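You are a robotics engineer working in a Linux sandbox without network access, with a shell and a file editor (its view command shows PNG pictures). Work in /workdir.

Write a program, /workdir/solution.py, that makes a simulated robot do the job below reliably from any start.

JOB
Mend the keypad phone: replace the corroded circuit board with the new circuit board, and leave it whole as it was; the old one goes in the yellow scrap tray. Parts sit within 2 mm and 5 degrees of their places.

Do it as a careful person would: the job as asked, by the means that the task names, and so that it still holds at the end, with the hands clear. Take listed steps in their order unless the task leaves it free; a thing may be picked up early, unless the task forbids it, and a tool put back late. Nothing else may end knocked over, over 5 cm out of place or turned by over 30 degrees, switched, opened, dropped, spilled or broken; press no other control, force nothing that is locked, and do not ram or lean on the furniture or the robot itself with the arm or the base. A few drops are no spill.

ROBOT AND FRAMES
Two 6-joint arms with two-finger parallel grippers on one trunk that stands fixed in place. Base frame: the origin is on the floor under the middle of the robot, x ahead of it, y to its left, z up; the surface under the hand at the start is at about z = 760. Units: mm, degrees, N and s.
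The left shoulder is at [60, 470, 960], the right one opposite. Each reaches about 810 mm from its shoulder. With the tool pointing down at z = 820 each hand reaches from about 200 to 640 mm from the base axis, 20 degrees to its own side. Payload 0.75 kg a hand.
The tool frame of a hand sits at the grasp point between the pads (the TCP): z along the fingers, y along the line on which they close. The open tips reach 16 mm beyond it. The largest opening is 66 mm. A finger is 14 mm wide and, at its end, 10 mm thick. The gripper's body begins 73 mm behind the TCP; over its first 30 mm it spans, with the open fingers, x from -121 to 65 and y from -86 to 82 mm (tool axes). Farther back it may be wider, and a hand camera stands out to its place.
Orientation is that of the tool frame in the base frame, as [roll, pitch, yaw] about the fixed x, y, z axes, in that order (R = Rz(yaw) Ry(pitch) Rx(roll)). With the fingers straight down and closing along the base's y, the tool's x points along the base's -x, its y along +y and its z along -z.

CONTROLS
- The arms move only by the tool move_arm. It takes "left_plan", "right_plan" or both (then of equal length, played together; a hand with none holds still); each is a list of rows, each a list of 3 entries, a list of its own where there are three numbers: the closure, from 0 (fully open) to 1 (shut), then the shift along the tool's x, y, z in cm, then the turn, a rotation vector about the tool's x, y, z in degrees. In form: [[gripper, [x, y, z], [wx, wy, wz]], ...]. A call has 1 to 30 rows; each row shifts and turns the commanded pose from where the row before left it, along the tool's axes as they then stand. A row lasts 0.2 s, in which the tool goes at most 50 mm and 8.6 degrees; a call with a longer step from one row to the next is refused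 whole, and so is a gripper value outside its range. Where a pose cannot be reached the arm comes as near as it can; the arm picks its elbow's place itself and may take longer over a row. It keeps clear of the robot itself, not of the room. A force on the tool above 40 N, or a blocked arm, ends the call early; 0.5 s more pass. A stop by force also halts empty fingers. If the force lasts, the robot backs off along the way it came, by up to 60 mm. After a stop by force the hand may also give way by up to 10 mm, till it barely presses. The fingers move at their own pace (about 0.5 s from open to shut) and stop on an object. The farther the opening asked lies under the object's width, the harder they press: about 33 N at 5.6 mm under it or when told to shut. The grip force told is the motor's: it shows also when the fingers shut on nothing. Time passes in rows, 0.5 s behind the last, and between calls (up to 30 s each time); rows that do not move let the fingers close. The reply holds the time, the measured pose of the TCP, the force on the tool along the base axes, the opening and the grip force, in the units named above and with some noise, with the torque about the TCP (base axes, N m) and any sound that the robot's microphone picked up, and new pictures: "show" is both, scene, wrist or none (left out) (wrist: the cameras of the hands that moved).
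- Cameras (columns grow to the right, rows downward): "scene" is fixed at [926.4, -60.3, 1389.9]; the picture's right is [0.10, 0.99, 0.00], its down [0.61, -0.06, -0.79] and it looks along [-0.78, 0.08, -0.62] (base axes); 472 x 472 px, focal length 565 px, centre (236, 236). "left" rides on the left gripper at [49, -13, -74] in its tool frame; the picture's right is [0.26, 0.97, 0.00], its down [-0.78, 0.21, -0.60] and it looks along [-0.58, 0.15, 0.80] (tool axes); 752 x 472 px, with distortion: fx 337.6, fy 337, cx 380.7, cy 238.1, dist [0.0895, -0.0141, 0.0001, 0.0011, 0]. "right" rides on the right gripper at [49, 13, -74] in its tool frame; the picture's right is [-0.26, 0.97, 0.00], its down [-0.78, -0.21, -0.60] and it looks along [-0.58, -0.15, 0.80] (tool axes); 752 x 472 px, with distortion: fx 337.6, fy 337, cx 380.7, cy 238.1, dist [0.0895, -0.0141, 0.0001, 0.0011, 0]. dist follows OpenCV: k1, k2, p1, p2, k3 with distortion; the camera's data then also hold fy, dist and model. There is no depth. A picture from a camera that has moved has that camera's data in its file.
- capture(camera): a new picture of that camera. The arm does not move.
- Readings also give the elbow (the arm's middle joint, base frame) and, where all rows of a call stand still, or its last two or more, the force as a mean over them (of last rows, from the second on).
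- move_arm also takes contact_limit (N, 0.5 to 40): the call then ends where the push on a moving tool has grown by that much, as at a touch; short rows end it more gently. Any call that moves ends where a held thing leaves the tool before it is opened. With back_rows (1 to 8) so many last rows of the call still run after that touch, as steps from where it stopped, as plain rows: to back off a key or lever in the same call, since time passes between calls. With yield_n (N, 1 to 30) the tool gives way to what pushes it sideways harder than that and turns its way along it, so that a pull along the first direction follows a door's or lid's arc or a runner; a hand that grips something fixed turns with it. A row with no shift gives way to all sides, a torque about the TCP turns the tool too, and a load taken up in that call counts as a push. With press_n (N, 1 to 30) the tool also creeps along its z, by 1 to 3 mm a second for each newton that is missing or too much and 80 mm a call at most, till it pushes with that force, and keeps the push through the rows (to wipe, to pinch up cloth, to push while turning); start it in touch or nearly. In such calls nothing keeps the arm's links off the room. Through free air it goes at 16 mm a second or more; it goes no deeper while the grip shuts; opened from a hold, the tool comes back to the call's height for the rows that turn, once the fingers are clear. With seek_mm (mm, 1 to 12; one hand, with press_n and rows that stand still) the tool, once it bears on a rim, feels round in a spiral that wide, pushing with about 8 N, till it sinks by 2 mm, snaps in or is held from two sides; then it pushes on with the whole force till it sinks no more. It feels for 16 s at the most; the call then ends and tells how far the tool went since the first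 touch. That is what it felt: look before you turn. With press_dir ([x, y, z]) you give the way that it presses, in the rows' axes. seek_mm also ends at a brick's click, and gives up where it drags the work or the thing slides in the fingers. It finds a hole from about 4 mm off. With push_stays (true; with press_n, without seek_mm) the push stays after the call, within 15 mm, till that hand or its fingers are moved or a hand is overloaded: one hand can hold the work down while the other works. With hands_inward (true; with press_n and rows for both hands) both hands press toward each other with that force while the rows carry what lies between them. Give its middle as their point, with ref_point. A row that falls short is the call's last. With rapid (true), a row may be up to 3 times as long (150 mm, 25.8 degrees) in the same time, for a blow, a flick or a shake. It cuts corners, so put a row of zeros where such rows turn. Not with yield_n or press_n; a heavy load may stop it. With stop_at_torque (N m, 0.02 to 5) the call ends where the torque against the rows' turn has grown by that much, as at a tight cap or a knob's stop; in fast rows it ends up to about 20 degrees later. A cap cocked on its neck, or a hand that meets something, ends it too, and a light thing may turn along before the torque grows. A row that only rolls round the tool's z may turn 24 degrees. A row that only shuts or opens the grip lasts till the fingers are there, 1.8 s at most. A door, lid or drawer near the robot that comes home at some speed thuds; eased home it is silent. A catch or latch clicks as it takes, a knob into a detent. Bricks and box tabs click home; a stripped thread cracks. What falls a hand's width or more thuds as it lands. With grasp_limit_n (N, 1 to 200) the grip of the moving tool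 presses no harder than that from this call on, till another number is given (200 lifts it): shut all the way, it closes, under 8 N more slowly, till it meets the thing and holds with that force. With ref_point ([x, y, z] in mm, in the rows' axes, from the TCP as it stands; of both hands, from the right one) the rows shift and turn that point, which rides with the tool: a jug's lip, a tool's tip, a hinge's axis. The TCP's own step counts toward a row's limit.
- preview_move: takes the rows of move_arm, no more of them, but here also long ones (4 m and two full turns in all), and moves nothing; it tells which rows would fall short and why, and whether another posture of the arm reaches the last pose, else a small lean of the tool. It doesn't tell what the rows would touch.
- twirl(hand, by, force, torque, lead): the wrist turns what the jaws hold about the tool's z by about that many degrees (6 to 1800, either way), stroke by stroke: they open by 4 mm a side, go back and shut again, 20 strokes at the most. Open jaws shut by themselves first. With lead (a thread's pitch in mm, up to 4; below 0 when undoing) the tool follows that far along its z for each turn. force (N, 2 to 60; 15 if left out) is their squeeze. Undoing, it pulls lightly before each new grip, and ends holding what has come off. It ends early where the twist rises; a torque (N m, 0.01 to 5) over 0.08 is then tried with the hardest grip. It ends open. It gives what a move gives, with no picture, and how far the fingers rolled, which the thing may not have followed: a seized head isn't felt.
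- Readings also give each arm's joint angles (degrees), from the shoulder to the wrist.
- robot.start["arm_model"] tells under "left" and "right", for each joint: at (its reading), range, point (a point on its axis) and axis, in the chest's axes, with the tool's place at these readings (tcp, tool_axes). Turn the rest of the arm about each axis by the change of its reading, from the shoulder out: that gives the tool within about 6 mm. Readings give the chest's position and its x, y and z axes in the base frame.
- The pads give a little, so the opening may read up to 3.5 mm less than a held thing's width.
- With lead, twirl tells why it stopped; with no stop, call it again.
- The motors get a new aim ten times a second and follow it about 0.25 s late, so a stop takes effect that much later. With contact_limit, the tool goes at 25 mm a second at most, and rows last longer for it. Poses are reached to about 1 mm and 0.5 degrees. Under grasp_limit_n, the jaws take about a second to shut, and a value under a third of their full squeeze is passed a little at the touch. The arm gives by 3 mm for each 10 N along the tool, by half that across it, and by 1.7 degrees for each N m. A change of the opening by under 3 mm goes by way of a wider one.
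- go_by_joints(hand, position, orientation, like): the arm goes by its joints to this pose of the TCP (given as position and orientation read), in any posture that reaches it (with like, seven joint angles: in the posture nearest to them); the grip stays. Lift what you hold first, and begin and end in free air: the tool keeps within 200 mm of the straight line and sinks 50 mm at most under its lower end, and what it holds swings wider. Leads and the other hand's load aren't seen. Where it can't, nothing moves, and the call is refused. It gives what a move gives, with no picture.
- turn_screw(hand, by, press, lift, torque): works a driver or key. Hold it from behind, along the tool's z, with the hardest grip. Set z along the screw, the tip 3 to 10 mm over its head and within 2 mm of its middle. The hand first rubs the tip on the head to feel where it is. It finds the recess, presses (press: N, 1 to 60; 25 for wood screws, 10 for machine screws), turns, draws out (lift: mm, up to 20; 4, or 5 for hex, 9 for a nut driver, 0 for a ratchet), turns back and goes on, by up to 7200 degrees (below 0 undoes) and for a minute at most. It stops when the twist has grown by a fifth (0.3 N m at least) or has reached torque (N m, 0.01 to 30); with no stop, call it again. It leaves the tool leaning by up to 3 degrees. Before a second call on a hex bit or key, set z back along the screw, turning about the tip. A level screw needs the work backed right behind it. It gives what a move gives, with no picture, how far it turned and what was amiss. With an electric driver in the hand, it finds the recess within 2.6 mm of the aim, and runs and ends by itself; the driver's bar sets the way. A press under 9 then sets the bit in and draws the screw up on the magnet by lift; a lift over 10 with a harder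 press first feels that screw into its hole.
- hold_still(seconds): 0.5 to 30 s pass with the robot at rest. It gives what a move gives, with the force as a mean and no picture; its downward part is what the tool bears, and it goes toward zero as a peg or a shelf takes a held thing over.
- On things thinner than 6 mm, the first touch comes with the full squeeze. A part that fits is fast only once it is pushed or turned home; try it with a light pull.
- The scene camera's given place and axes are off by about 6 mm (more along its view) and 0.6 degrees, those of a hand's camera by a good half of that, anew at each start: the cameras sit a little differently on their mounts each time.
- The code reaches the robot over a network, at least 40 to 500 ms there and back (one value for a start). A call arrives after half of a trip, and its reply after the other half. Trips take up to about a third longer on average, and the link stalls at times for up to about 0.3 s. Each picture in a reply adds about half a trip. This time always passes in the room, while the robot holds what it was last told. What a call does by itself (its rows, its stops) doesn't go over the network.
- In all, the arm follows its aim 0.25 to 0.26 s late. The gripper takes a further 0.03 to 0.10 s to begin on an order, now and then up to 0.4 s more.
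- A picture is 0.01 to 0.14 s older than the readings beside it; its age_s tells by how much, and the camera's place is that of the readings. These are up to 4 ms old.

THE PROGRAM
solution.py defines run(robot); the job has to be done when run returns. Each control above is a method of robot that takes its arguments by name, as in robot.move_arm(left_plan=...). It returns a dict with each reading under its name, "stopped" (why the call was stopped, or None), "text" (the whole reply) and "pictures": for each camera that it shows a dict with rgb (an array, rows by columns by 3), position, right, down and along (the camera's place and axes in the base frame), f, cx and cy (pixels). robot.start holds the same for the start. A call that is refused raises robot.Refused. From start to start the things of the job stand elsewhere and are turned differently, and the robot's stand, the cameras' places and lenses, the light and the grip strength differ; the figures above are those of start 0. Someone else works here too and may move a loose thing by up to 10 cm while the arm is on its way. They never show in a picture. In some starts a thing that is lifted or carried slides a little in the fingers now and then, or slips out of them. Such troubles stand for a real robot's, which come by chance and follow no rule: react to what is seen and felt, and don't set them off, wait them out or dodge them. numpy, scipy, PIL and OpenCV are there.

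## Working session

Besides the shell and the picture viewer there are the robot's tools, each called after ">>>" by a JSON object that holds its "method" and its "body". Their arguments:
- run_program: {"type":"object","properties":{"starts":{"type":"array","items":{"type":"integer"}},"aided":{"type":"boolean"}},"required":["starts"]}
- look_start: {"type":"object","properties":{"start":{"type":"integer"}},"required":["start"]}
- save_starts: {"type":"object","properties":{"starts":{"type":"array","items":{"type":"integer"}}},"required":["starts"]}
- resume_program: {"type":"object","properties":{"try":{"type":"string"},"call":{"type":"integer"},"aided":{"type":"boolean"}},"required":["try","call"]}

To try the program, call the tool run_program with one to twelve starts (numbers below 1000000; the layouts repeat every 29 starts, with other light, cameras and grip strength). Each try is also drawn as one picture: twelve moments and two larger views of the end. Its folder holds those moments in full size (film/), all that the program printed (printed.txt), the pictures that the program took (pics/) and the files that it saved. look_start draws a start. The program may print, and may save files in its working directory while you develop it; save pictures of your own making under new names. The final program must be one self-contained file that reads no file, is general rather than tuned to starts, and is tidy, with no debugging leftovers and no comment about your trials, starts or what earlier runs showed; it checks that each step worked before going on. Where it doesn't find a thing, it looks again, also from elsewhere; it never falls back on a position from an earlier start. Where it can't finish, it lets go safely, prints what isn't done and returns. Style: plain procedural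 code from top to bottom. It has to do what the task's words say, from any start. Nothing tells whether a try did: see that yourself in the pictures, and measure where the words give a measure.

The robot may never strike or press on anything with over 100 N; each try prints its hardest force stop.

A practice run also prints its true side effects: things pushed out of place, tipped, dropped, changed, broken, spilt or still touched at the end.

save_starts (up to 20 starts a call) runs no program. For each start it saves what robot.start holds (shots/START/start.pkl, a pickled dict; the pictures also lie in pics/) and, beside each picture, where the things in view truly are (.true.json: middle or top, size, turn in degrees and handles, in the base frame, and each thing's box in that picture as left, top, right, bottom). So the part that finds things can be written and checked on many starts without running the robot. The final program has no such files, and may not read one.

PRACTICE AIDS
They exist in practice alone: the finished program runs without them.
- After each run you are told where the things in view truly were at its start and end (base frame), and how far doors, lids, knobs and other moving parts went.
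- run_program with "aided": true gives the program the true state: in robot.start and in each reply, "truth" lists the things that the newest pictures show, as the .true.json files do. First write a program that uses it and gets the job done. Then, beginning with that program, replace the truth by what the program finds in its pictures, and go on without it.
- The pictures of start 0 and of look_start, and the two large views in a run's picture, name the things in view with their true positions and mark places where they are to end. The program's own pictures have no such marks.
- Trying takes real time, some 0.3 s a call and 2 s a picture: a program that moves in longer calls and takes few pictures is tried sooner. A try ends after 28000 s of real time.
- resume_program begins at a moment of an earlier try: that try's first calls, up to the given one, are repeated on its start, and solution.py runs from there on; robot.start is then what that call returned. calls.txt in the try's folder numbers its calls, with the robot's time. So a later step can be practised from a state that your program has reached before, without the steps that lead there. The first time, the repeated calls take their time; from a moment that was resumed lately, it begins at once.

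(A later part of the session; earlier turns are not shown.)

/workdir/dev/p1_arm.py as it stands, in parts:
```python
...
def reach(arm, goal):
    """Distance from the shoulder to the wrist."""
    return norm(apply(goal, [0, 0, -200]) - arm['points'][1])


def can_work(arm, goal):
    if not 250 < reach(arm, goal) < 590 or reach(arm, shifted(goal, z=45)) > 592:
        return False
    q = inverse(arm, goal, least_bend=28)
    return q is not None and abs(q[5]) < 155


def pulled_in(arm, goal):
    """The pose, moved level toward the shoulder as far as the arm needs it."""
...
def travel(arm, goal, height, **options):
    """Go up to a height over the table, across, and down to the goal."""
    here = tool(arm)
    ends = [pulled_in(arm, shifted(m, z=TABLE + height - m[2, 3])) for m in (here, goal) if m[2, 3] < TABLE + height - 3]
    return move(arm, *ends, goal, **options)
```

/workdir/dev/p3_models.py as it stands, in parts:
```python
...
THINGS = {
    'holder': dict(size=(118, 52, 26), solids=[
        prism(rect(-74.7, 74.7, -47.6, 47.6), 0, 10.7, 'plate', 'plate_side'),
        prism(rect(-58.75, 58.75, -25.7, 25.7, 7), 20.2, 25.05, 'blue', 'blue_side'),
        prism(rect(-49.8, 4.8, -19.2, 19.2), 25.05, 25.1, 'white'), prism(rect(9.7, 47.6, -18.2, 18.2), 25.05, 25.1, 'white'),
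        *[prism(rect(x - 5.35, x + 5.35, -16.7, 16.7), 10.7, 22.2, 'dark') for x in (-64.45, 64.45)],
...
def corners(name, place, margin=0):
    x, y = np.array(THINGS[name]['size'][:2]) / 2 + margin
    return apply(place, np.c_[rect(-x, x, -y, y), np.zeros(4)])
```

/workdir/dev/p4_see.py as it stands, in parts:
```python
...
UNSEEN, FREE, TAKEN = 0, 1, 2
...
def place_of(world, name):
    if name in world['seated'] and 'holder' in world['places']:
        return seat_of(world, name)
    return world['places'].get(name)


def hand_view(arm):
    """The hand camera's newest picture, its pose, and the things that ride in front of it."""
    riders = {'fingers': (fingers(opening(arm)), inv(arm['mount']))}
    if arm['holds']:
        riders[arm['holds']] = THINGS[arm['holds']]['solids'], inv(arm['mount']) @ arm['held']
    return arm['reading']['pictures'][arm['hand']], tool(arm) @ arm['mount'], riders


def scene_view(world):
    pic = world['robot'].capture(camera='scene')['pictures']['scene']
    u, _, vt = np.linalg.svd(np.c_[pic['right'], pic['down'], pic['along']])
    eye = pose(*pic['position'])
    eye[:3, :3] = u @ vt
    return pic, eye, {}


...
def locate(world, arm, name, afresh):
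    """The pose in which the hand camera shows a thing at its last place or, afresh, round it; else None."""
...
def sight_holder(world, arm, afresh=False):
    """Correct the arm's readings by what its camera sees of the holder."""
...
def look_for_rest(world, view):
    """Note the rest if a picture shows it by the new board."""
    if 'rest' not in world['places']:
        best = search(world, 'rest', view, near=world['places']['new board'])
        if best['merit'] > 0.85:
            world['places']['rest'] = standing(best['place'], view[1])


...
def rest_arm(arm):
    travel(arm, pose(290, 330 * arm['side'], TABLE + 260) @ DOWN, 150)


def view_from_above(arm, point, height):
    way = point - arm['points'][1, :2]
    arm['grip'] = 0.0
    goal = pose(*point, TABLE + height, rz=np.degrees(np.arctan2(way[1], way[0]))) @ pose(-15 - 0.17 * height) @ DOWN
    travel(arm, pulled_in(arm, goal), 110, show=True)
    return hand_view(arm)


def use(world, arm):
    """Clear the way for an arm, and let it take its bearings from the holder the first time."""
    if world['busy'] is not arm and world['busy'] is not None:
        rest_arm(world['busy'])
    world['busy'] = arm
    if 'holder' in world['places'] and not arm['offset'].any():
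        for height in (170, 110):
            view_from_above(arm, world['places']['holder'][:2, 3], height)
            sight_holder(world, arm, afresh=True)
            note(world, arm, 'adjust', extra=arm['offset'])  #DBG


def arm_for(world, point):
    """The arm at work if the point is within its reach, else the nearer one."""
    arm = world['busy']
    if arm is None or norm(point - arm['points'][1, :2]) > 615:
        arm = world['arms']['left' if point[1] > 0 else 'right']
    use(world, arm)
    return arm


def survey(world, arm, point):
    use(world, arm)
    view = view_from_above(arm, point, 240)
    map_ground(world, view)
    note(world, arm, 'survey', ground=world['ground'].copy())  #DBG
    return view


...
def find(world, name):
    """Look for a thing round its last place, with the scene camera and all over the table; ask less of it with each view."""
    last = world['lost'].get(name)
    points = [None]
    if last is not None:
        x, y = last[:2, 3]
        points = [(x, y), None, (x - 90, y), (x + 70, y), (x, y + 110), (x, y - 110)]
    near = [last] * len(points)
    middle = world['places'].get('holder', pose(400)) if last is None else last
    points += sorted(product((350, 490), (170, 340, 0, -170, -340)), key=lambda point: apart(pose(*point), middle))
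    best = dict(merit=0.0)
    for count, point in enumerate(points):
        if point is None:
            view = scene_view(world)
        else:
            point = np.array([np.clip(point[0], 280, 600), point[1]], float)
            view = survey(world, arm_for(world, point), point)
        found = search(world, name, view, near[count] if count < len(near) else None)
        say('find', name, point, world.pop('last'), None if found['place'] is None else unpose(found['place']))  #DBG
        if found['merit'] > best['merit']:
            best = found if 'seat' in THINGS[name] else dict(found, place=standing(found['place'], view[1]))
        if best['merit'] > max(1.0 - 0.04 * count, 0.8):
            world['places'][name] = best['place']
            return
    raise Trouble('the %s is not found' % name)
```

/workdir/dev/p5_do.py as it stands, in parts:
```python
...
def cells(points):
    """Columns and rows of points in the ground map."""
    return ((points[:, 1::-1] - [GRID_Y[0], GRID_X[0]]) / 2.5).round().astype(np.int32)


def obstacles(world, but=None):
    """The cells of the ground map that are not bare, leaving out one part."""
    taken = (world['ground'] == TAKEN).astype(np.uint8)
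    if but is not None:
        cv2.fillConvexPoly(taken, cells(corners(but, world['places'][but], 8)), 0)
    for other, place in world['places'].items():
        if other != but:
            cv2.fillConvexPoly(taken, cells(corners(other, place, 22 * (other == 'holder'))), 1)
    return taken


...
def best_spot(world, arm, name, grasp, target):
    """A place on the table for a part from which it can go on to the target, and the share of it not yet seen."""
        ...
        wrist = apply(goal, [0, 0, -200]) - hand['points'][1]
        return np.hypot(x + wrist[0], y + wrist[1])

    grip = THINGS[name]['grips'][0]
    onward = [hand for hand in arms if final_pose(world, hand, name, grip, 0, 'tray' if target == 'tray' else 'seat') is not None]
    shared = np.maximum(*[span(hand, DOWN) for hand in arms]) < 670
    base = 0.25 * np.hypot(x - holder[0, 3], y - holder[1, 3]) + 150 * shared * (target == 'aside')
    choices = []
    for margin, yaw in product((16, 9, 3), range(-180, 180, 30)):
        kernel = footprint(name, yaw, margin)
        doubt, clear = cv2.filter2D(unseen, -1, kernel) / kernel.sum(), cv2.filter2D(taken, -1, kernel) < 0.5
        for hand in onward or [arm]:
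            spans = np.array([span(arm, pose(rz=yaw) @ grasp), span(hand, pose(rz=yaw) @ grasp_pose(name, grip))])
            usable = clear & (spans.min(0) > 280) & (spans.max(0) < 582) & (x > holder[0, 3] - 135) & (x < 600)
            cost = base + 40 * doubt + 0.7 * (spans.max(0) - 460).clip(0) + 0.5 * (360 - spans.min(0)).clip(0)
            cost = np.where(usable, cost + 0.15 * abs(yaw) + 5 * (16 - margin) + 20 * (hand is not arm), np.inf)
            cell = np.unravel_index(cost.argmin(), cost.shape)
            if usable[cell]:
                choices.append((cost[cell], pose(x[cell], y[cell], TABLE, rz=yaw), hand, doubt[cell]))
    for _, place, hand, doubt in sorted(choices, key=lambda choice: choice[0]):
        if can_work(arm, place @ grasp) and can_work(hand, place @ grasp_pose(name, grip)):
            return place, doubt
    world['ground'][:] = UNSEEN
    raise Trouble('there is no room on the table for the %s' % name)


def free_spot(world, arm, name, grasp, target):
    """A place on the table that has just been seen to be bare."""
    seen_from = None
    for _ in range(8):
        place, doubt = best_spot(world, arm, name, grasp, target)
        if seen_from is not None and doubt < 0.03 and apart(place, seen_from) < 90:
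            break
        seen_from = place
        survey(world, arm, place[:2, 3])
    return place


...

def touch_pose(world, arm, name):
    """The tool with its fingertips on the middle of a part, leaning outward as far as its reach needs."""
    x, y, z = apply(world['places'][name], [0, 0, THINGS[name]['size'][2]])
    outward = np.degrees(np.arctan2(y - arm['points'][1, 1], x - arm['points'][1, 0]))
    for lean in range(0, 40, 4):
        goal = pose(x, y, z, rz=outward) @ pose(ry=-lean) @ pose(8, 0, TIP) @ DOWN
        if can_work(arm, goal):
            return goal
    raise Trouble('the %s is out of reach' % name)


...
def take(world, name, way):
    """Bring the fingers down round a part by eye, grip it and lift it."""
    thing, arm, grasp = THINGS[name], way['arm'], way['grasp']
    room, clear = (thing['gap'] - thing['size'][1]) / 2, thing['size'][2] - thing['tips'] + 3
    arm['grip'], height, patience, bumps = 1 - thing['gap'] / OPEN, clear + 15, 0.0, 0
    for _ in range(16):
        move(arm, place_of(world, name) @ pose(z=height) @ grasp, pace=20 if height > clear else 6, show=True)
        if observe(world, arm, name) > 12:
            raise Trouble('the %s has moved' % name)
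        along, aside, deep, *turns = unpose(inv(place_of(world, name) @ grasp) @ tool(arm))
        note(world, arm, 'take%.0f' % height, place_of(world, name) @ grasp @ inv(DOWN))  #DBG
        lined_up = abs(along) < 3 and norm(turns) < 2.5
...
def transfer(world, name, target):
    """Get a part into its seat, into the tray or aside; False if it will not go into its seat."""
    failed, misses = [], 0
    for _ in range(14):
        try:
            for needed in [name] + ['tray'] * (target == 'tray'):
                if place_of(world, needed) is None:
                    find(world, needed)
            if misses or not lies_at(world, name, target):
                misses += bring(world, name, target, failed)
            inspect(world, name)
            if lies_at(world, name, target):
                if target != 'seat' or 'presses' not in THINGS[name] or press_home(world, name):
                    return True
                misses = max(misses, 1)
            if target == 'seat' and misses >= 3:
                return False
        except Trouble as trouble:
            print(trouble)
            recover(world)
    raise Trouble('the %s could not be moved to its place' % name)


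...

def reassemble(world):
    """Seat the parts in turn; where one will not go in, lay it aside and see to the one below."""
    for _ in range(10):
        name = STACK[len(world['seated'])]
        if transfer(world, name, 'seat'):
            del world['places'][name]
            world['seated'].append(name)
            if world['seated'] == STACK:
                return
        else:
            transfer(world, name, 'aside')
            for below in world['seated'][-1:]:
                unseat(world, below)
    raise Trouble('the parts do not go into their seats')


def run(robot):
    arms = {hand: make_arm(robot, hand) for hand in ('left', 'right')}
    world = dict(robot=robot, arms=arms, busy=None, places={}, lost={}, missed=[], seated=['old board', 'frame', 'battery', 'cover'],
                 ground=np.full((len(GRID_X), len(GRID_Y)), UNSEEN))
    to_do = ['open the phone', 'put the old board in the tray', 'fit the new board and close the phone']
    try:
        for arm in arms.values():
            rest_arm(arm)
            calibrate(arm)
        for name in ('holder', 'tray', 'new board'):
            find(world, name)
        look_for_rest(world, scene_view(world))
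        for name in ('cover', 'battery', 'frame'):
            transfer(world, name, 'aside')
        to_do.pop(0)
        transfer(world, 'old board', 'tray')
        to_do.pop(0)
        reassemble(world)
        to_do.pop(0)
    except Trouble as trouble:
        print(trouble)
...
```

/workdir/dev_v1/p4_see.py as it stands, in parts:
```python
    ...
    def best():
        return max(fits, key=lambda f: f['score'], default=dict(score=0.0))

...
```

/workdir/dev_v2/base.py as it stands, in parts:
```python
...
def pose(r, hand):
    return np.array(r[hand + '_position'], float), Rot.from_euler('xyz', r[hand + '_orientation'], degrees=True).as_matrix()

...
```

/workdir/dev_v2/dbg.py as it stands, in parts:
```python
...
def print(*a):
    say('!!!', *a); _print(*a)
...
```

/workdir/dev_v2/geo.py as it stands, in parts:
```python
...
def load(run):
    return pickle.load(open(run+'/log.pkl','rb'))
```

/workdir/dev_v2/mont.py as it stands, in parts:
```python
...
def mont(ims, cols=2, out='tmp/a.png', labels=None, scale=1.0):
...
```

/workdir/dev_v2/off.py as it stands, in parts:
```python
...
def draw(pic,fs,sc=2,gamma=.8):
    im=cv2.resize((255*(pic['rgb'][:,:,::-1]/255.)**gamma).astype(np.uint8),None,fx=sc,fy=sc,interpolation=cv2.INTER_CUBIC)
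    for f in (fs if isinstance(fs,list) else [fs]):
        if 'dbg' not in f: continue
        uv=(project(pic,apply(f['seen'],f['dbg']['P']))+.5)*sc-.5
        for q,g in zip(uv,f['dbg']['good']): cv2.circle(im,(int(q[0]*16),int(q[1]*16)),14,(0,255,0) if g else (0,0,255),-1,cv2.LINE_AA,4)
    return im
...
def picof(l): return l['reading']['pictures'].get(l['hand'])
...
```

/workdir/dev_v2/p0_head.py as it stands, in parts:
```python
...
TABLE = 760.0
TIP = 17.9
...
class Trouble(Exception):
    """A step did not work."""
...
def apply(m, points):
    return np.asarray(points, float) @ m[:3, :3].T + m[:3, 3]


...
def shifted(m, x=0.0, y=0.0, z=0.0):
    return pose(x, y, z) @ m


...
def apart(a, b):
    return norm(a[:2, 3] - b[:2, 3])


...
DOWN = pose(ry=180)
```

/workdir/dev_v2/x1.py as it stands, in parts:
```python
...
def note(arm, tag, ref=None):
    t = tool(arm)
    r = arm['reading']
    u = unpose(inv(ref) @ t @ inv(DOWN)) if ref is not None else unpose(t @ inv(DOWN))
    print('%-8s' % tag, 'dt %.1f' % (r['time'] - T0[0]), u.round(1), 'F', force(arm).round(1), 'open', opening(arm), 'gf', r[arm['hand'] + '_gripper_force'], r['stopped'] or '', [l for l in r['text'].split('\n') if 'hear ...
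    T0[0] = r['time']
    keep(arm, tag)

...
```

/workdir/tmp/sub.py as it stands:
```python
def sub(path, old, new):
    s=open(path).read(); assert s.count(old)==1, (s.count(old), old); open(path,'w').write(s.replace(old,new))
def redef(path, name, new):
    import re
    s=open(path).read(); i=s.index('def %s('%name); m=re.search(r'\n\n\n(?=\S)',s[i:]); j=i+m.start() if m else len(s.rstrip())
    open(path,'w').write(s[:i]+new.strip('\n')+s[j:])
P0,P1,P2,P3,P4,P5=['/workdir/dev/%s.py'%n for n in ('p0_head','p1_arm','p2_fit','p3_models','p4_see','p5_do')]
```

>>> {"method": "run_program", "body": {"starts": [6,16,28,46,47,40]}}

```text
start 6: the program ran to its end; ended at 486 s after 161 calls; force stops 0; side effects: none; picture: runs/032_start6/film.png
truly, at the start (base frame, mm): new circuit board middle [532.0, 204.0, 763.0], turned -91.0 degrees; inner frame middle [450.0, -50.0, 792.0], turned -90.0 degrees; blue back cover middle [450.0, -50.0, 798.0], turned -90.0 degrees; yellow scrap tray top [450.0, -215.0, 764.0], turned -90.0 degrees; yellow scrap tray middle [450.0, -215.0, 771.0], turned -90.0 degrees; board rest middle [450.0, 95.0, 765.0], turned -90.0 degrees; keypad phone holder middle [450.0, -50.0, 774.0], turned -90.0 degrees; charging plug middle [523.0, -380.0, 763.0], turned -90.0 degrees; charging cable middle [491.0, -463.0, 763.0]; phone with a flat battery middle [650.0, -310.0, 764.0], turned 90.0 degrees; spare battery middle [665.0, -240.0, 763.0], turned -90.0 degrees; spare battery middle [665.0, -175.0, 763.0], turned -90.0 degrees; spare battery middle [665.0, -110.0, 763.0], turned -90.0 degrees
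truly, at the end (base frame, mm): new circuit board middle [450.0, -50.0, 789.0], turned -90.0 degrees; inner frame middle [450.0, -50.0, 792.0], turned -90.0 degrees; blue back cover middle [450.0, -50.0, 798.0], turned -90.0 degrees; corroded circuit board middle [448.0, -215.0, 767.0], turned -90.0 degrees; yellow scrap tray top [450.0, -215.0, 764.0], turned -90.0 degrees; yellow scrap tray middle [450.0, -215.0, 771.0], turned -90.0 degrees; charging cable middle [491.0, -463.0, 763.0]; charging plug middle [523.0, -380.0, 763.0], turned -90.0 degrees; board rest middle [450.0, 95.0, 765.0], turned -90.0 degrees; keypad phone holder middle [450.0, -50.0, 774.0], turned -90.0 degrees; phone with a flat battery middle [650.0, -310.0, 764.0], turned 90.0 degrees
truly, parts that move: warming plate key slides from 0 (shut) to 2 (open) mm: -0 at the start, -0 to -0 on the way, -0 at the end
The phone is mended and the old board is in the tray.

start 16: the program ran to its end; ended at 59 s after 15 calls; force stops 0; side effects: none; picture: runs/032_start16/film.png
truly, at the start (base frame, mm): new circuit board middle [436.0, 197.0, 770.0], turned 12.0 degrees; inner frame middle [450.0, 50.0, 792.0], turned -90.0 degrees; blue back cover middle [450.0, 50.0, 798.0], turned -90.0 degrees; yellow scrap tray top [450.0, -115.0, 764.0], turned -90.0 degrees; board rest middle [492.0, 196.0, 765.0], turned -66.0 degrees; keypad phone holder middle [450.0, 50.0, 774.0], turned -90.0 degrees; yellow scrap tray middle [450.0, -115.0, 771.0], turned -90.0 degrees; charging plug middle [523.0, -280.0, 763.0], turned -90.0 degrees; charging cable middle [491.0, -363.0, 763.0]
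truly, at the end (base frame, mm): new circuit board middle [436.0, 197.0, 770.0], turned 12.0 degrees; inner frame middle [450.0, 50.0, 792.0], turned -90.0 degrees; blue back cover middle [450.0, 50.0, 798.0], turned -90.0 degrees; yellow scrap tray top [450.0, -115.0, 764.0], turned -90.0 degrees; charging cable middle [491.0, -363.0, 763.0]; charging plug middle [523.0, -280.0, 763.0], turned -90.0 degrees; board rest middle [492.0, 196.0, 765.0], turned -66.0 degrees; yellow scrap tray middle [450.0, -115.0, 771.0], turned -90.0 degrees; keypad phone holder middle [450.0, 50.0, 774.0], turned -90.0 degrees; bench charger middle [590.0, -510.0, 777.0], turned -90.0 degrees
the holder is not seen
Not done: open the phone; put the old board in the tray; fit the new board and close the phone

start 28: the program ran to its end; ended at 319 s after 95 calls; force stops 0; side effects: none; picture: runs/032_start28/film.png
truly, at the start (base frame, mm): new circuit board middle [333.0, 112.0, 772.0], turned -141.0 degrees; inner frame middle [350.0, -50.0, 792.0], turned -90.0 degrees; blue back cover middle [350.0, -50.0, 798.0], turned -90.0 degrees; yellow scrap tray top [350.0, -215.0, 764.0], turned -90.0 degrees; yellow scrap tray middle [350.0, -215.0, 771.0], turned -90.0 degrees; board rest middle [291.0, 95.0, 765.0], turned -59.0 degrees; charging plug middle [423.0, -380.0, 763.0], turned -90.0 degrees; keypad phone holder middle [350.0, -50.0, 774.0], turned -90.0 degrees; phone with a flat battery middle [550.0, -310.0, 764.0], turned 90.0 degrees; spare battery middle [565.0, -240.0, 763.0], turned -90.0 degrees; spare battery middle [565.0, -175.0, 763.0], turned -90.0 degrees; charging cable middle [391.0, -463.0, 763.0]; spare battery middle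 [565.0, -110.0, 763.0], turned -90.0 degrees
truly, at the end (base frame, mm): new circuit board middle [333.0, 112.0, 772.0], turned -141.0 degrees; keypad phone battery middle [480.0, -163.0, 764.0], turned -90.0 degrees; inner frame middle [522.0, -392.0, 765.0], turned -90.0 degrees; blue back cover middle [401.0, -310.0, 765.0], turned -90.0 degrees; corroded circuit board middle [351.0, -217.0, 767.0], turned -89.0 degrees; yellow scrap tray top [350.0, -215.0, 764.0], turned -90.0 degrees; yellow scrap tray middle [350.0, -215.0, 771.0], turned -90.0 degrees; charging plug middle [423.0, -380.0, 763.0], turned -90.0 degrees; charging cable middle [391.0, -463.0, 763.0]; board rest middle [291.0, 95.0, 765.0], turned -59.0 degrees; phone with a flat battery middle [550.0, -310.0, 764.0], turned 90.0 degrees; keypad phone holder middle [350.0, -50.0, 774.0], turned -90.0 degrees; spare battery middle [565.0, -240.0, 763.0], turned -90.0 degrees; spare battery middle [565.0, -175.0, 763.0], turned -90.0 degrees; bench charger middle [490.0, -610.0, 777.0], turned -90.0 degrees; spare battery middle [565.0, -110.0, 763.0], turned -90.0 degrees
truly, parts that move: warming plate key slides from 0 (shut) to 2 (open) mm: -0 at the start, -0 to -0 on the way, -0 at the end
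there is no room on the table for the new board
there is no room on the table for the new board
there is no room on the table for the new board
there is no room on the table for the new board
there is no room on the table for the new board
there is no room on the table for the new board
there is no room on the table for the new board
there is no room on the table for the new board
there is no room on the table for the new board
there is no room on the table for the new board
there is no room on the table for the new board
there is no room on the table for the new board
there is no room on the table for the new board
there is no room on the table for the new board
the new board could not be moved to its place
Not done: fit the new board and close the phone

start 46: the program ran to its end; ended at 559 s after 201 calls; force stops 0; side effects: none; picture: runs/032_start46/film.png
truly, at the start (base frame, mm): new circuit board middle [426.0, 156.0, 768.0], turned -83.0 degrees; inner frame middle [450.0, -50.0, 792.0], turned -90.0 degrees; blue back cover middle [450.0, -50.0, 798.0], turned -90.0 degrees; yellow scrap tray top [450.0, -215.0, 764.0], turned -90.0 degrees; yellow scrap tray middle [450.0, -215.0, 771.0], turned -90.0 degrees; keypad phone holder middle [450.0, -50.0, 774.0], turned -90.0 degrees; board rest middle [505.0, 123.0, 765.0], turned -97.0 degrees; charging plug middle [523.0, -380.0, 763.0], turned -90.0 degrees; spare battery middle [665.0, -175.0, 763.0], turned -90.0 degrees; spare battery middle [665.0, -110.0, 763.0], turned -90.0 degrees; spare battery middle [665.0, -240.0, 763.0], turned -90.0 degrees; phone with a flat battery middle [650.0, -310.0, 764.0], turned 90.0 degrees; charging cable middle [491.0, -463.0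, 763.0]
truly, at the end (base frame, mm): new circuit board middle [450.0, -50.0, 789.0], turned -90.0 degrees; keypad phone battery middle [434.0, -50.0, 797.0], turned -90.0 degrees; inner frame middle [450.0, -50.0, 792.0], turned -90.0 degrees; blue back cover middle [450.0, -50.0, 798.0], turned -90.0 degrees; corroded circuit board middle [448.0, -216.0, 767.0], turned -90.0 degrees; yellow scrap tray top [450.0, -215.0, 764.0], turned -90.0 degrees; yellow scrap tray middle [450.0, -215.0, 771.0], turned -90.0 degrees; charging plug middle [523.0, -380.0, 763.0], turned -90.0 degrees; charging cable middle [491.0, -463.0, 763.0]; board rest middle [505.0, 124.0, 765.0], turned -98.0 degrees; keypad phone holder middle [450.0, -50.0, 774.0], turned -90.0 degrees; phone with a flat battery middle [650.0, -310.0, 764.0], turned 90.0 degrees
truly, parts that move: warming plate key slides from 0 (shut) to 2 (open) mm: -0 at the start, -0 to -0 on the way, -0 at the end
the right hand was stopped: stopped in row 10 (right hand): the held thing left the tool; the commanded pose is now the measured one
something is in the way of the fingers beside the new board
something is in the way of the fingers beside the new board
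something is in the way of the fingers beside the new board
The phone is mended and the old board is in the tray.

start 47: the program ran to its end; ended at 549 s after 182 calls; force stops 0; side effects: none; picture: runs/032_start47/film.png
truly, at the start (base frame, mm): new circuit board middle [413.0, 207.0, 769.0], turned 85.0 degrees; inner frame middle [350.0, 50.0, 792.0], turned -90.0 degrees; blue back cover middle [350.0, 50.0, 798.0], turned -90.0 degrees; yellow scrap tray top [350.0, -115.0, 764.0], turned -90.0 degrees; board rest middle [370.0, 245.0, 765.0], turned -107.0 degrees; yellow scrap tray middle [350.0, -115.0, 771.0], turned -90.0 degrees; keypad phone holder middle [350.0, 50.0, 774.0], turned -90.0 degrees; charging plug middle [423.0, -280.0, 763.0], turned -90.0 degrees; spare battery middle [565.0, -75.0, 763.0], turned -90.0 degrees; spare battery middle [565.0, -10.0, 763.0], turned -90.0 degrees; spare battery middle [565.0, -140.0, 763.0], turned -90.0 degrees; phone with a flat battery middle [550.0, -210.0, 764.0], turned 90.0 degrees; charging cable middle [391.0, -363.0, 763.0]
truly, at the end (base frame, mm): inner frame middle [350.0, 49.0, 792.0], turned -90.0 degrees; blue back cover middle [350.0, 49.0, 798.0], turned -90.0 degrees; corroded circuit board middle [351.0, -113.0, 767.0], turned -90.0 degrees; yellow scrap tray top [350.0, -115.0, 764.0], turned -90.0 degrees; charging cable middle [391.0, -363.0, 763.0]; charging plug middle [423.0, -280.0, 763.0], turned -90.0 degrees; board rest middle [370.0, 246.0, 765.0], turned -106.0 degrees; yellow scrap tray middle [350.0, -115.0, 771.0], turned -90.0 degrees; bench charger middle [490.0, -510.0, 777.0], turned -90.0 degrees; phone with a flat battery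 middle [550.0, -210.0, 764.0], turned 90.0 degrees; keypad phone holder middle [350.0, 49.0, 774.0], turned -90.0 degrees; warming plate key middle [610.0, -440.0, 788.0], slid to -0.0 (shut 0.0, open 2.0); spare battery middle [565.0, -140.0, 763.0], turned -90.0 degrees; screen warming plate middle [680.0, -370.0, 797.0], turned -90.0 degrees
truly, parts that move: warming plate key slides from 0 (shut) to 2 (open) mm: -0 at the start, -0 to -0 on the way, -0 at the end
there is no room on the table for the old board
something is in the way of the fingers beside the new board
The phone is mended and the old board is in the tray.

start 40: the program ran to its end; ended at 455 s after 160 calls; force stops 0; side effects: none; picture: runs/032_start40/film.png
truly, at the start (base frame, mm): new circuit board middle [490.0, 194.0, 769.0], turned -80.0 degrees; inner frame middle [450.0, 50.0, 792.0], turned -90.0 degrees; blue back cover middle [450.0, 50.0, 798.0], turned -90.0 degrees; yellow scrap tray top [450.0, -115.0, 764.0], turned -90.0 degrees; yellow scrap tray middle [450.0, -115.0, 771.0], turned -90.0 degrees; keypad phone holder middle [450.0, 50.0, 774.0], turned -90.0 degrees; charging plug middle [523.0, -280.0, 763.0], turned -90.0 degrees; charging cable middle [491.0, -363.0, 763.0]; phone with a flat battery middle [650.0, -210.0, 764.0], turned 90.0 degrees; spare battery middle [665.0, -140.0, 763.0], turned -90.0 degrees; spare battery middle [665.0, -75.0, 763.0], turned -90.0 degrees; spare battery middle [665.0, -10.0, 763.0], turned -90.0 degrees; board rest middle [570.0, 224.0, 765.0], turned -60.0 degrees
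truly, at the end (base frame, mm): inner frame middle [450.0, 50.0, 792.0], turned -90.0 degrees; blue back cover middle [450.0, 50.0, 798.0], turned -90.0 degrees; corroded circuit board middle [452.0, -112.0, 767.0], turned -90.0 degrees; yellow scrap tray top [450.0, -114.0, 764.0], turned -91.0 degrees; charging cable middle [491.0, -363.0, 763.0]; charging plug middle [523.0, -280.0, 763.0], turned -90.0 degrees; yellow scrap tray middle [450.0, -114.0, 771.0], turned -91.0 degrees; board rest middle [570.0, 224.0, 765.0], turned -60.0 degrees; keypad phone holder middle [450.0, 50.0, 774.0], turned -90.0 degrees; bench charger middle [590.0, -510.0, 777.0], turned -90.0 degrees
there is no room on the table for the old board
the new board is not where it was
The phone is mended and the old board is in the tray.
```

```bash
cd /workdir; cat runs/032_start16/trace.txt | cut -c1-170; echo; grep -n -A14 "PLAN new" runs/032_start28/trace.txt | cut -c1-150 | head -24; echo; grep -B6 -A8 "no room" runs/032_start47/trace.txt | cut -c1-150; cat tmp/g1.py
```

```text
mount left [-1.8 -3.6  6.6  0.  -0.  -0.2] [0.1 0.  0.7]
mount right [ 0.3 -0.2 -0.6 -0.  -0.2  0.3] [0.1 0.1 0.5]
find holder None  hol m1.14 0.96/0.60 [458.2  42.3 761.8  -0.4   0.1   0.3]
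find tray None  tra m1.13 0.94/0.66 [ 464.5 -123.4  765.6   -1.6   -0.2 -179.7]
find new board None  new m0.80 0.67/0.65 [442.2 192.5 764.6  -9.7 -11.7 100.9]
!!! the holder is not seen
!!! Not done: open the phone; put the old board in the tray; fit the new board and close the phone

53:PLAN new board seat left -20 0 table 4.6 short 0.0
54- 38  216 l adjust [312.7 -26.  931.2  -1.3   1.  -61.4] F [-2.  5. -2.] o 66.0   hol 0.88/0.81 [ 0.7 -0.1 -0.1  1.8 -0.5  1.2]
55- 39  219 l adjust [329.  -27.5 869.    0.3   0.4 -61.9] F [ 0. -2.  0.] o 66.0   hol 0.84/0.81 [ 0.6  0.  -0.3  2.  -0.4  1.1]
56- 40  223 l survey [ 196.2  -52.3 1004.3    0.5    0.   -75.7] F [ 0.  1. -1.] o 66.0   
57-!!! there is no room on the table for the new board
58:PLAN new board seat left -20 0 table 4.0 short 0.0
59- 41  229 l survey [ 195.2  -52.6 1002.7    0.    -0.1  -75.8] F [ 0.  0. -1.] o 66.0   
60-!!! there is no room on the table for the new board
61:PLAN new board seat left -20 0 table 4.0 short 0.0
62- 42  235 l survey [ 195.1  -51.9 1003.2    0.1    0.   -75.8] F [-2.  6. -2.] o 66.0   
63-!!! there is no room on the table for the new board
64:PLAN new board seat left -20 0 table 4.0 short 0.0
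65- 43  242 l survey [ 194.9  -51.4 1005.    -0.3   -0.4  -75.7] F [ 1. -4.  1.] o 66.0   
66-!!! there is no room on the table for the new board
67:PLAN new board seat left -20 0 table 4.0 short 0.0
68- 44  247 l survey [194.9 -52.5 998.3  -0.1   0.  -75.4] F [ 1. -2.  1.] o 66.0   
69-!!! there is no room on the table for the new board
70:PLAN new board seat left -20 0 table 4.0 short 0.0
71- 45  254 l survey [ 194.6  -51.5 1000.3    0.1    0.1  -75.4] F [-2.  4. -2.] o 66.0   
72-!!! there is no room on the table for the new board
73:PLAN new board seat left -20 0 table 4.0 short 0.0
74- 46  261 l survey [ 195.7  -51.8 1000.9   -0.1    0.   -75.6] F [-1.  3. -2.] o 66.0   
75-!!! there is no room on the table for the new board
76:PLAN new board seat left -20 0 table 4.0 short 0.0

    heard: pop 174
 27  174 l lift   [335.   50.  823.   -0.2   0.    0.2] F [ 1. -1.  0.] o 51.2   fra 0.93/0.89 [ 1.   0.2 -0.4  0.6  0.2 -0.1]
spot [482.5 295. ] -29.999999999999996
 28  183 l lower  [ 1.3 -1.8  1.7 -0.4 -0.5  0.2] F [0. 0. 1.] o 51.2 stopped in row 8 (  fra 0.86/0.88 
 29  189 l look   [-34.8  -0.2  54.6  -0.5   0.5  -0.1] F [ 2. -2.  0.] o 63.3   fra 0.84/0.87 frame moved 1 slope 0.8
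PLAN old board tray left -20 0 table 4.0 short 0.0
!!! there is no room on the table for the old board
PLAN old board tray left -20 0 table 4.0 short 0.0
 30  199 l survey [208.3  37.  995.2   0.9   0.2 -71. ] F [ 1. -1.  1.] o 65.9   
 31  205 l look   [-33.3  -1.   82.    0.8  -0.1  -0.3] F [ 1. -1. -1.] o 47.8   hol 0.93/0.75 old board moved 0 slope 0.0
 32  208 l take24 [ 0.3 -1.4 24.1  0.   0.1 -0.1] F [ 1. -1. -1.] o 47.8   hol 0.91/0.74 
 33  211 l take9  [-0.1 -0.6  7.8  0.   0.1 -0.2] F [0. 0. 0.] o 47.8   hol 0.90/0.72 
 34  214 l take0  [ 0.  -1.  -0.6 -0.1  0.1 -0.1] F [-1.  0. -1.] o 47.8   hol 0.85/0.74 
 35  216 l grip   [331.8  50.6 801.8   0.    0.2   0. ] F [ 1. -1.  0.] o 41.0   
 36  219 l lift   [330.6  51.3 817.2   0.    0.5  -0.2] F [-1.  0.  0.] o 41.0   old 0.83/0.71 [-0.5 -0.2  0.   0.1  0.4 -0.4]
exec(open('/workdir/dev/off.py').read())
ims=[]
for f in sys.argv[1:]:
    L=pickle.load(open(f+'/log.pkl','rb'))
    l=[l for l in L if 'ground' in l][-1]; g=l['ground']
    im=np.array([[90,90,90],[255,255,255],[0,0,160]],np.uint8)[g]
    X,Y=np.meshgrid(np.arange(150,700,2.5),np.arange(-650,650,2.5),indexing='ij')
    for s in (470,-470): im[np.abs(np.hypot(X-60,Y-s)-585)<1.3]=(0,160,0)
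    im[(X%100==0)&(Y%10==0)]=(200,100,0); im[(Y%100==0)&(X%10==0)]=(200,100,0)
    for n,p in L[-1]['places'].items():
        o=corners(n,p); cv2.polylines(im,[((o[:,1::-1]-[-650,150])/2.5).round().astype(np.int32)],True,(255,0,255))
    ims.append(im[::-1,::-1].copy())
mont(ims,1,scale=2,labels=sys.argv[1:])
```

```bash
cd /workdir; python - <<'E'
exec(open('/workdir/dev/off.py').read())
import glob
L=pickle.load(open('/workdir/runs/032_start28/log.pkl','rb'))
l=L[42]; g=l['ground']
im=np.array([[90,90,90],[255,255,255],[0,0,160]],np.uint8)[g]
X,Y=np.meshgrid(np.arange(150,700,2.5),np.arange(-650,650,2.5),indexing='ij')
for s in (470,-470): im[np.abs(np.hypot(X-60,Y-s)-582)<1.3]=(0,160,0)
for n,p in l['places'].items():
    o=corners(n,p,22*(n=='holder')); cv2.polylines(im,[((o[:,1::-1]-[-650,150])/2.5).round().astype(np.int32)],True,(255,0,255))
im=cv2.resize(im[:157,135:385][::-1,::-1],(752,472),interpolation=cv2.INTER_NEAREST)
fs=sorted(glob.glob('runs/032_start16/pics/*left.png'))
mont([im,draw(picof(l),[],1),cv2.imread(fs[-1])],2,labels=['map','view','16'])
print(l['places']['holder'][:3,3], fs[-1])
E
```

```text
[343.02 -57.87 760.  ] runs/032_start16/pics/005_left.png
```

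View /workdir/tmp/a.png

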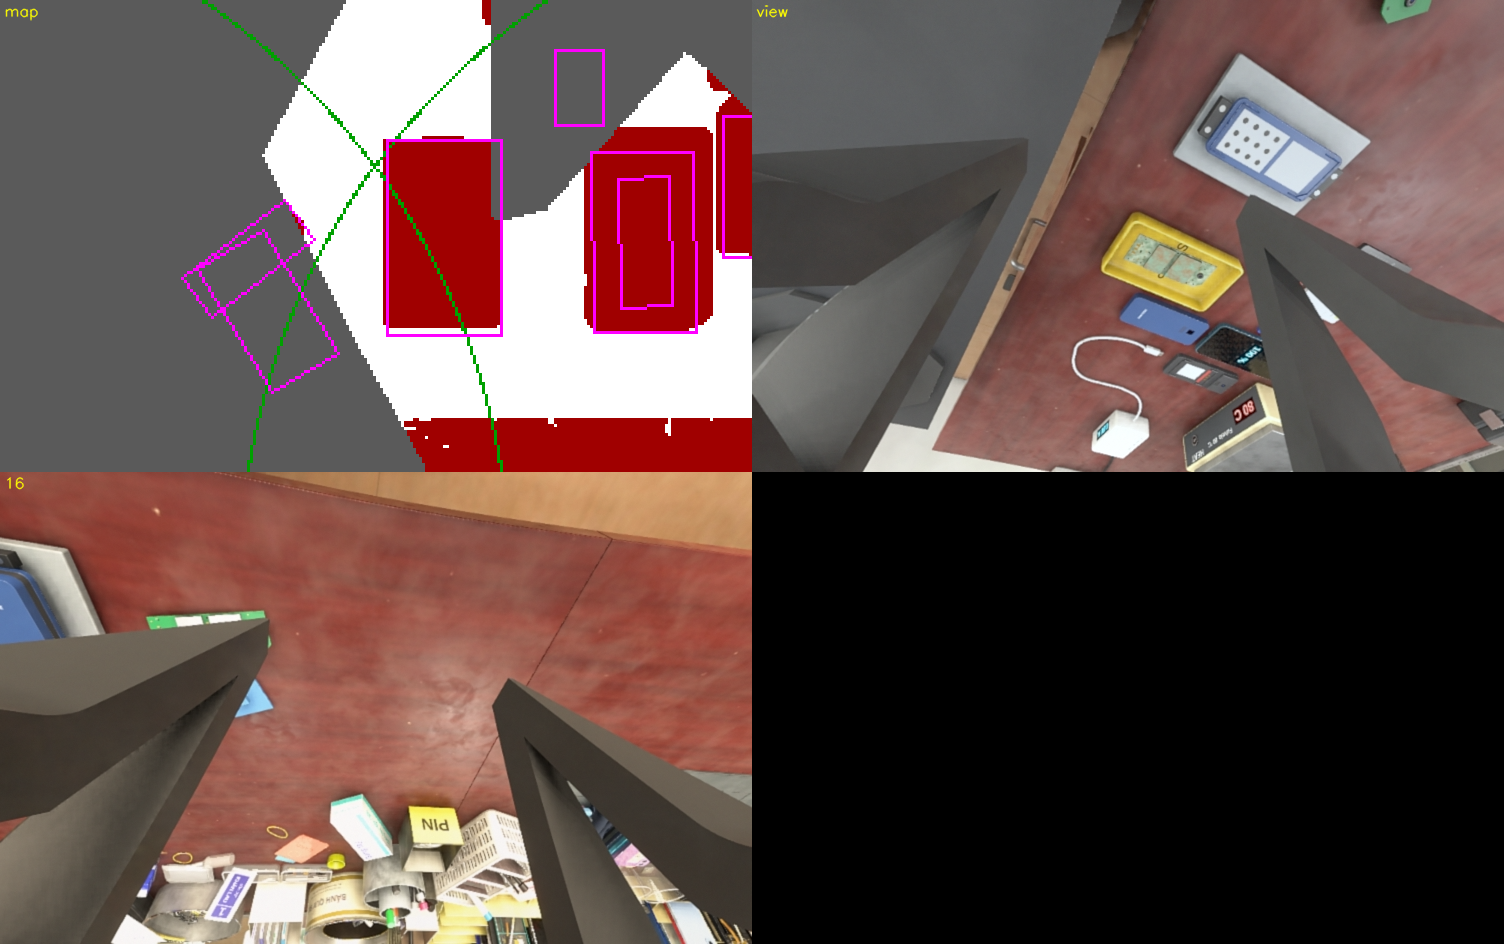

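```bash
cd /workdir; ls runs/032_start16/pics | grep png | tr '\n' ' '; cat runs/032_start16/calls.txt | cut -c1-150 | tail -7; python - <<'E'
exec(open('/workdir/dev/off.py').read())
import glob
fs=sorted(glob.glob('runs/032_start16/pics/*right.png'))
mont([cv2.imread(f) for f in fs[-2:]],2,labels=fs[-2:])
E
grep -B5 -A3 "in the way" runs/032_start46/trace.txt runs/032_start47/trace.txt -h | cut -c1-150
```

```text
000_left.png 000_right.png 000_scene.png 002_left.png 003_left.png 005_left.png 008_right.png 009_right.png 010_right.png 012_scene.png 013_scene.png 014_scene.png 015_right.png 9 24.9 s capture
10 29.9 s capture
11 33.0 s capture
12 43.3 s move_arm
13 51.3 s move_arm
14 53.9 s move_arm
15 58.7 s move_arm
 45  231 l take0  [ 0.6 -0.9  4.  -0.4  0.   0.1] F [-6.  6. 13.] o 48.9   new 0.81/0.75 
 46  233 l take24 [ 0.8 -0.1 20.   0.1  0.2 -0.4] F [2. 0. 0.] o 48.3   new 0.83/0.73 
 47  235 l take9  [-0.8  1.3  6.8  0.3  0.   0.2] F [ 0.  0. -1.] o 48.3   new 0.82/0.76 
 48  237 l take0  [ 0.7  0.3  4.2  0.  -0.2  0.3] F [-4.  5.  7.] o 48.5   new 0.82/0.75 
 49  239 l take0  [ 0.7  0.2  4.2 -0.2 -0.1  0.1] F [-6.  9. 12.] o 49.2   new 0.81/0.74 
!!! something is in the way of the fingers beside the new board
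PLAN new board seat left -12 0 table 4.2 short 0.0
 50  246 l survey [297.9  61.5 996.2   0.4  -0.2 -60. ] F [ 1. -3.  1.] o 65.7   
 51  251 l look   [-34.1 -22.   87.8  15.5   1.4   1.5] F [ 0.  0. -1.] o 48.1   new 0.83/0.76 new board moved 8 slope 15.7
--
 56  260 l take24 [ 0.4  0.6 19.1  0.   0.  -0.5] F [ 1.  0. -1.] o 48.0   new 0.85/0.74 
 57  262 l take9  [1.1 0.6 6.7 0.  0.  0. ] F [-1.  1. -1.] o 48.0   new 0.83/0.76 
 58  264 l take0  [ 0.9  0.2  4.   0.1 -0.2  0. ] F [-4.  5.  7.] o 48.7   new 0.83/0.76 
 59  266 l take0  [ 1.4 -0.6  3.9 -0.1 -0.2  0.2] F [-6.  5.  6.] o 48.2   new 0.81/0.76 
 60  268 l take0  [ 2.3 -2.9  3.4 -0.6 -0.4 -0.1] F [-5.  8. 14.] o 48.6   new 0.83/0.75 
!!! something is in the way of the fingers beside the new board
PLAN new board seat left 12 0 table 5.0 short 0.0
 61  275 l survey [297.2  50.5 995.3   0.3   0.3 -60.7] F [ 0. -1.  1.] o 66.0   
 62  280 l look   [-36.7 -23.7  88.1  15.4   1.3   1.3] F [-1.  0.  0.] o 47.8   new 0.85/0.75 new board moved 7 slope 15.6
--
 67  289 l take0  [-0.7 -0.3  3.5 -0.1  0.   0.5] F [-7.  8. 12.] o 48.7   new 0.85/0.73 
 68  291 l take24 [ 0.4  1.7 19.7  0.2  0.  -0.2] F [1. 0. 0.] o 48.0   new 0.83/0.72 
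 69  293 l take9  [-1.  -0.1  6.3  0.  -0.2 -0.1] F [1. 1. 0.] o 48.0   new 0.83/0.73 
 70  295 l take0  [-0.1 -1.1  3.5 -0.1 -0.2  0.1] F [-2.  3.  3.] o 48.4   new 0.83/0.72 
 71  296 l take0  [ 1.1 -2.5  3.1 -0.3 -0.2 -0.1] F [-4.  5. 10.] o 48.7   new 0.84/0.71 
!!! something is in the way of the fingers beside the new board
PLAN new board seat left -20 180 table 5.0 short 0.0
 72  304 l survey [298.5  30.9 994.9   0.8   0.4 -61.7] F [-1. -1.  0.] o 66.2   
 73  310 l look   [  29.8  -18.4   83.8   -0.7   23.9 -177. ] F [-1. -1. -1.] o 47.9   new 0.83/0.81 new board moved 8 slope 15.9
--
 57  304 l take9  [-0.4  1.2  7.5 -0.1 -0.1 -0.1] F [2. 0. 0.] o 48.0   new 0.90/0.85 
 58  306 l take0  [-0.7  1.8  3.3  0.2  0.2 -0.2] F [ 0. -1.  6.] o 47.8   new 0.91/0.83 
 59  308 l take0  [-1.   0.8  3.1  0.1  0.3 -0.1] F [-1. -2.  4.] o 47.8   new 0.90/0.83 
 60  310 l take0  [-1.   0.9  3.   0.2  0.3 -0.1] F [ 1. -3.  8.] o 47.7   new 0.89/0.83 
 61  312 l take0  [-1.   0.9  3.   0.2  0.3 -0.2] F [ 0. -2.  9.] o 47.6   new 0.89/0.83 
!!! something is in the way of the fingers beside the new board
PLAN new board seat left -12 0 direct 0.2 short 0.0
 62  317 l look   [-34.7 -25.8  78.1  18.1  -1.    0.3] F [2. 0. 0.] o 48.1   new 0.95/0.91 res 0.86/0.94 new 0.95/0.91 new board moved 1 slope 18.2
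 63  321 l take24 [ 1.  -1.1 23.1 -0.6  0.2  0.1] F [-1.  0.  0.] o 48.1   new 0.90/0.89 
```

View /workdir/tmp/a.png

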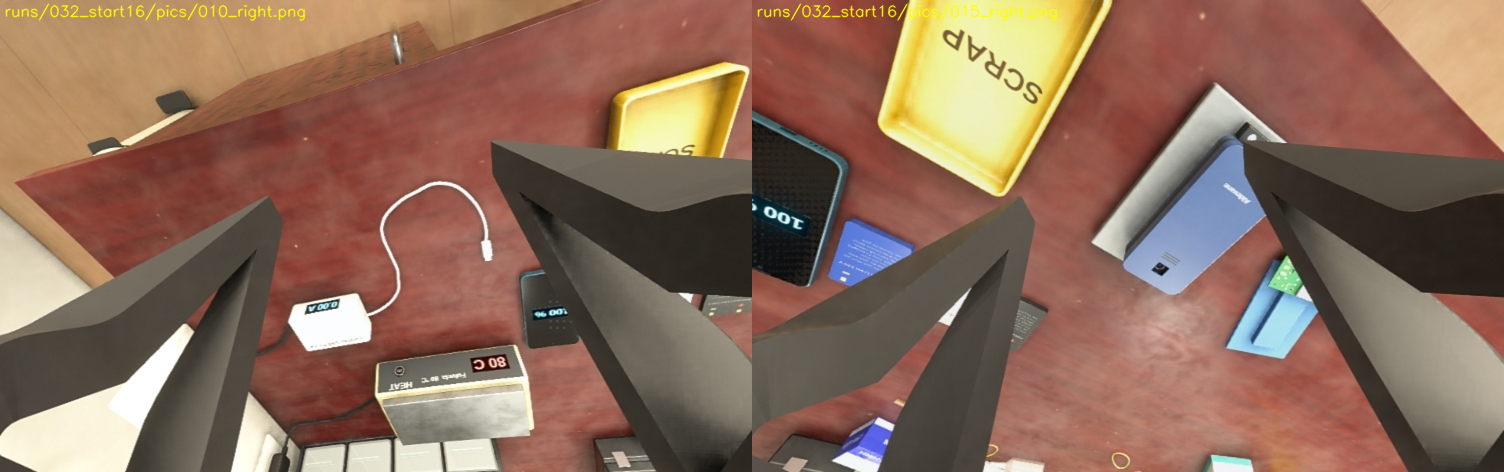

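```bash
cd /workdir; python - <<'E'
exec(open('/workdir/tmp/sub.py').read())
redef(P4,'view_from_above','''
def facing(arm, point, offset, limit):
    """A pose at an offset over a point, turned away from the shoulder and leaning about the point as far as the reach needs."""
    way = point[:2] - arm['points'][1, :2]
    for lean in range(0, limit, 3):
        goal = pose(*point, rz=np.degrees(np.arctan2(way[1], way[0]))) @ pose(ry=-lean) @ offset @ DOWN
        if reach(arm, goal) < 580:
            break
    return goal


def view_from_above(arm, point, height):
    arm['grip'] = 0.0
    travel(arm, pulled_in(arm, facing(arm, np.r_[point, TABLE], pose(-15 - 0.17 * height, 0, height), 22)), 110, show=True)
    return hand_view(arm)
''')
redef(P4,'use','''
def use(world, arm):
    """Clear the way for an arm, and let it take its bearings from the holder the first time."""
    if world['busy'] is not arm and world['busy'] is not None:
        rest_arm(world['busy'])
    world['busy'] = arm
    if 'holder' not in world['places'] or arm['offset'].any():
        return
    for height in (170, 240, 130, 200):
        view_from_above(arm, world['places']['holder'][:2, 3], height)
        if locate(world, arm, 'holder', True) is not None:
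            break
        note(world, arm, 'unseen')  #DBG
    else:
        world['missed'].append(('holder', world['places'].pop('holder')))
        raise Trouble('the holder is not where it was seen')
    sight_holder(world, arm, afresh=True)
    note(world, arm, 'adjust', extra=arm['offset'])  #DBG
    view_from_above(arm, world['places']['holder'][:2, 3], 110)
    sight_holder(world, arm, afresh=True)
    note(world, arm, 'adjust', extra=arm['offset'])  #DBG
''')
redef(P5,'touch_pose','''
def touch_pose(world, arm, name):
    """The tool with its fingertips on the middle of a part."""
    goal = facing(arm, apply(world['places'][name], [0, 0, THINGS[name]['size'][2]]), pose(8, 0, TIP), 37)
    if not can_work(arm, goal):
        raise Trouble('the %s is out of reach' % name)
    return goal
''')
sub(P5,"""        if other != but:
            cv2.fillConvexPoly(taken, cells(corners(other, place, 22 * (other == 'holder'))), 1)
""","""        if other != but:
            cv2.fillConvexPoly(taken, cells(corners(other, place, (16, 22) if other == 'holder' else 0)), 1)
""")
sub(P5,"product((16, 9, 3), range","product((16, 9, 5, 2, 0), range")
sub(P5,"""    world['ground'][:] = UNSEEN
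    raise Trouble('there is no room on the table for the %s' % name)""","""    if (world['ground'] == UNSEEN).all():
        raise Trouble('there is no room on the table for the %s' % name)
    world['ground'][:] = UNSEEN
    return best_spot(world, arm, name, grasp, target)""")
sub(P5,"""        if seen_from is not None and doubt < 0.03 and apart(place, seen_from) < 90:
            break
        seen_from = place
        survey(world, arm, place[:2, 3])
    return place""","""        if seen_from is not None and doubt < 0.03 and apart(place, seen_from) < 90:
            return place
        seen_from = place
        survey(world, arm, place[:2, 3])
    raise Trouble('no bare place is seen for the %s' % name)""")
sub(P5,"""    thing, arm, grasp = THINGS[name], way['arm'], way['grasp']
""","""    thing, arm = THINGS[name], way['arm']
    grasp = shifted(way['grasp'], z=9 * abs(place_of(world, name)[2, 1]))
""")
sub(P5,'"""Bring the fingers down round a part by eye, grip it and lift it."""','"""Bring the fingers down round a part by eye, less deep if it leans; grip it and lift it."""')
sub(P5,"""            for needed in [name] + ['tray'] * (target == 'tray'):
                if place_of(world, needed) is None:
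                    find(world, needed)
""","""            find_all(world, ['holder', name] + ['tray'] * (target == 'tray'))
""")
sub(P5,"""        for name in ('holder', 'tray', 'new board'):
            find(world, name)
""","""        take_stock(world)
""")
sub(P5,"""        look_for_rest(world, scene_view(world))
""","")
sub(P5,"def reassemble(world):",'''def take_stock(world):
    """Find all that the job needs before anything is touched."""
    for _ in range(3):
        try:
            find_all(world, ['holder', 'tray', 'new board'])
            return look_for_rest(world, scene_view(world))
        except Trouble as trouble:
            print(trouble)
    raise Trouble('not all things of the job are found')


def reassemble(world):''')
open(P4,'a').write('''

def find_all(world, names):
    for name in names:
        if name not in world['seated'] and name not in world['places']:
            find(world, name)
''')
sub(P4,"""    points += sorted(product((350, 490), (170, 340, 0, -170, -340))""","""    points += sorted(product((350, 490), (170, 340, 20, -20, -170, -340))""")
sub(P4,"""        if found['merit'] > best['merit']:""","""        if found['merit'] > best['merit']:""")
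E
grep -n "def find" -A32 dev/p4_see.py | head -40
```

```text
263:def find(world, name):
264-    """Look for a thing round its last place, with the scene camera and all over the table; ask less of it with each view."""
265-    last = world['lost'].get(name)
266-    points = [None]
267-    if last is not None:
268-        x, y = last[:2, 3]
269-        points = [(x, y), None, (x - 90, y), (x + 70, y), (x, y + 110), (x, y - 110)]
270-    near = [last] * len(points)
271-    middle = world['places'].get('holder', pose(400)) if last is None else last
272-    points += sorted(product((350, 490), (170, 340, 20, -20, -170, -340)), key=lambda point: apart(pose(*point), middle))
273-    best = dict(merit=0.0)
274-    for count, point in enumerate(points):
275-        if point is None:
276-            view = scene_view(world)
277-        else:
278-            point = np.array([np.clip(point[0], 280, 600), point[1]], float)
279-            view = survey(world, arm_for(world, point), point)
280-        found = search(world, name, view, near[count] if count < len(near) else None)
281-        say('find', name, point, world.pop('last'), None if found['place'] is None else unpose(found['place']))  #DBG
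282-        if found['merit'] > best['merit']:
283-            best = found if 'seat' in THINGS[name] else dict(found, place=standing(found['place'], view[1]))
284-        if best['merit'] > max(1.0 - 0.04 * count, 0.8):
285-            world['places'][name] = best['place']
286-            return
287-    raise Trouble('the %s is not found' % name)
288-
289-
290:def find_all(world, names):
291-    for name in names:
292-        if name not in world['seated'] and name not in world['places']:
293-            find(world, name)
```

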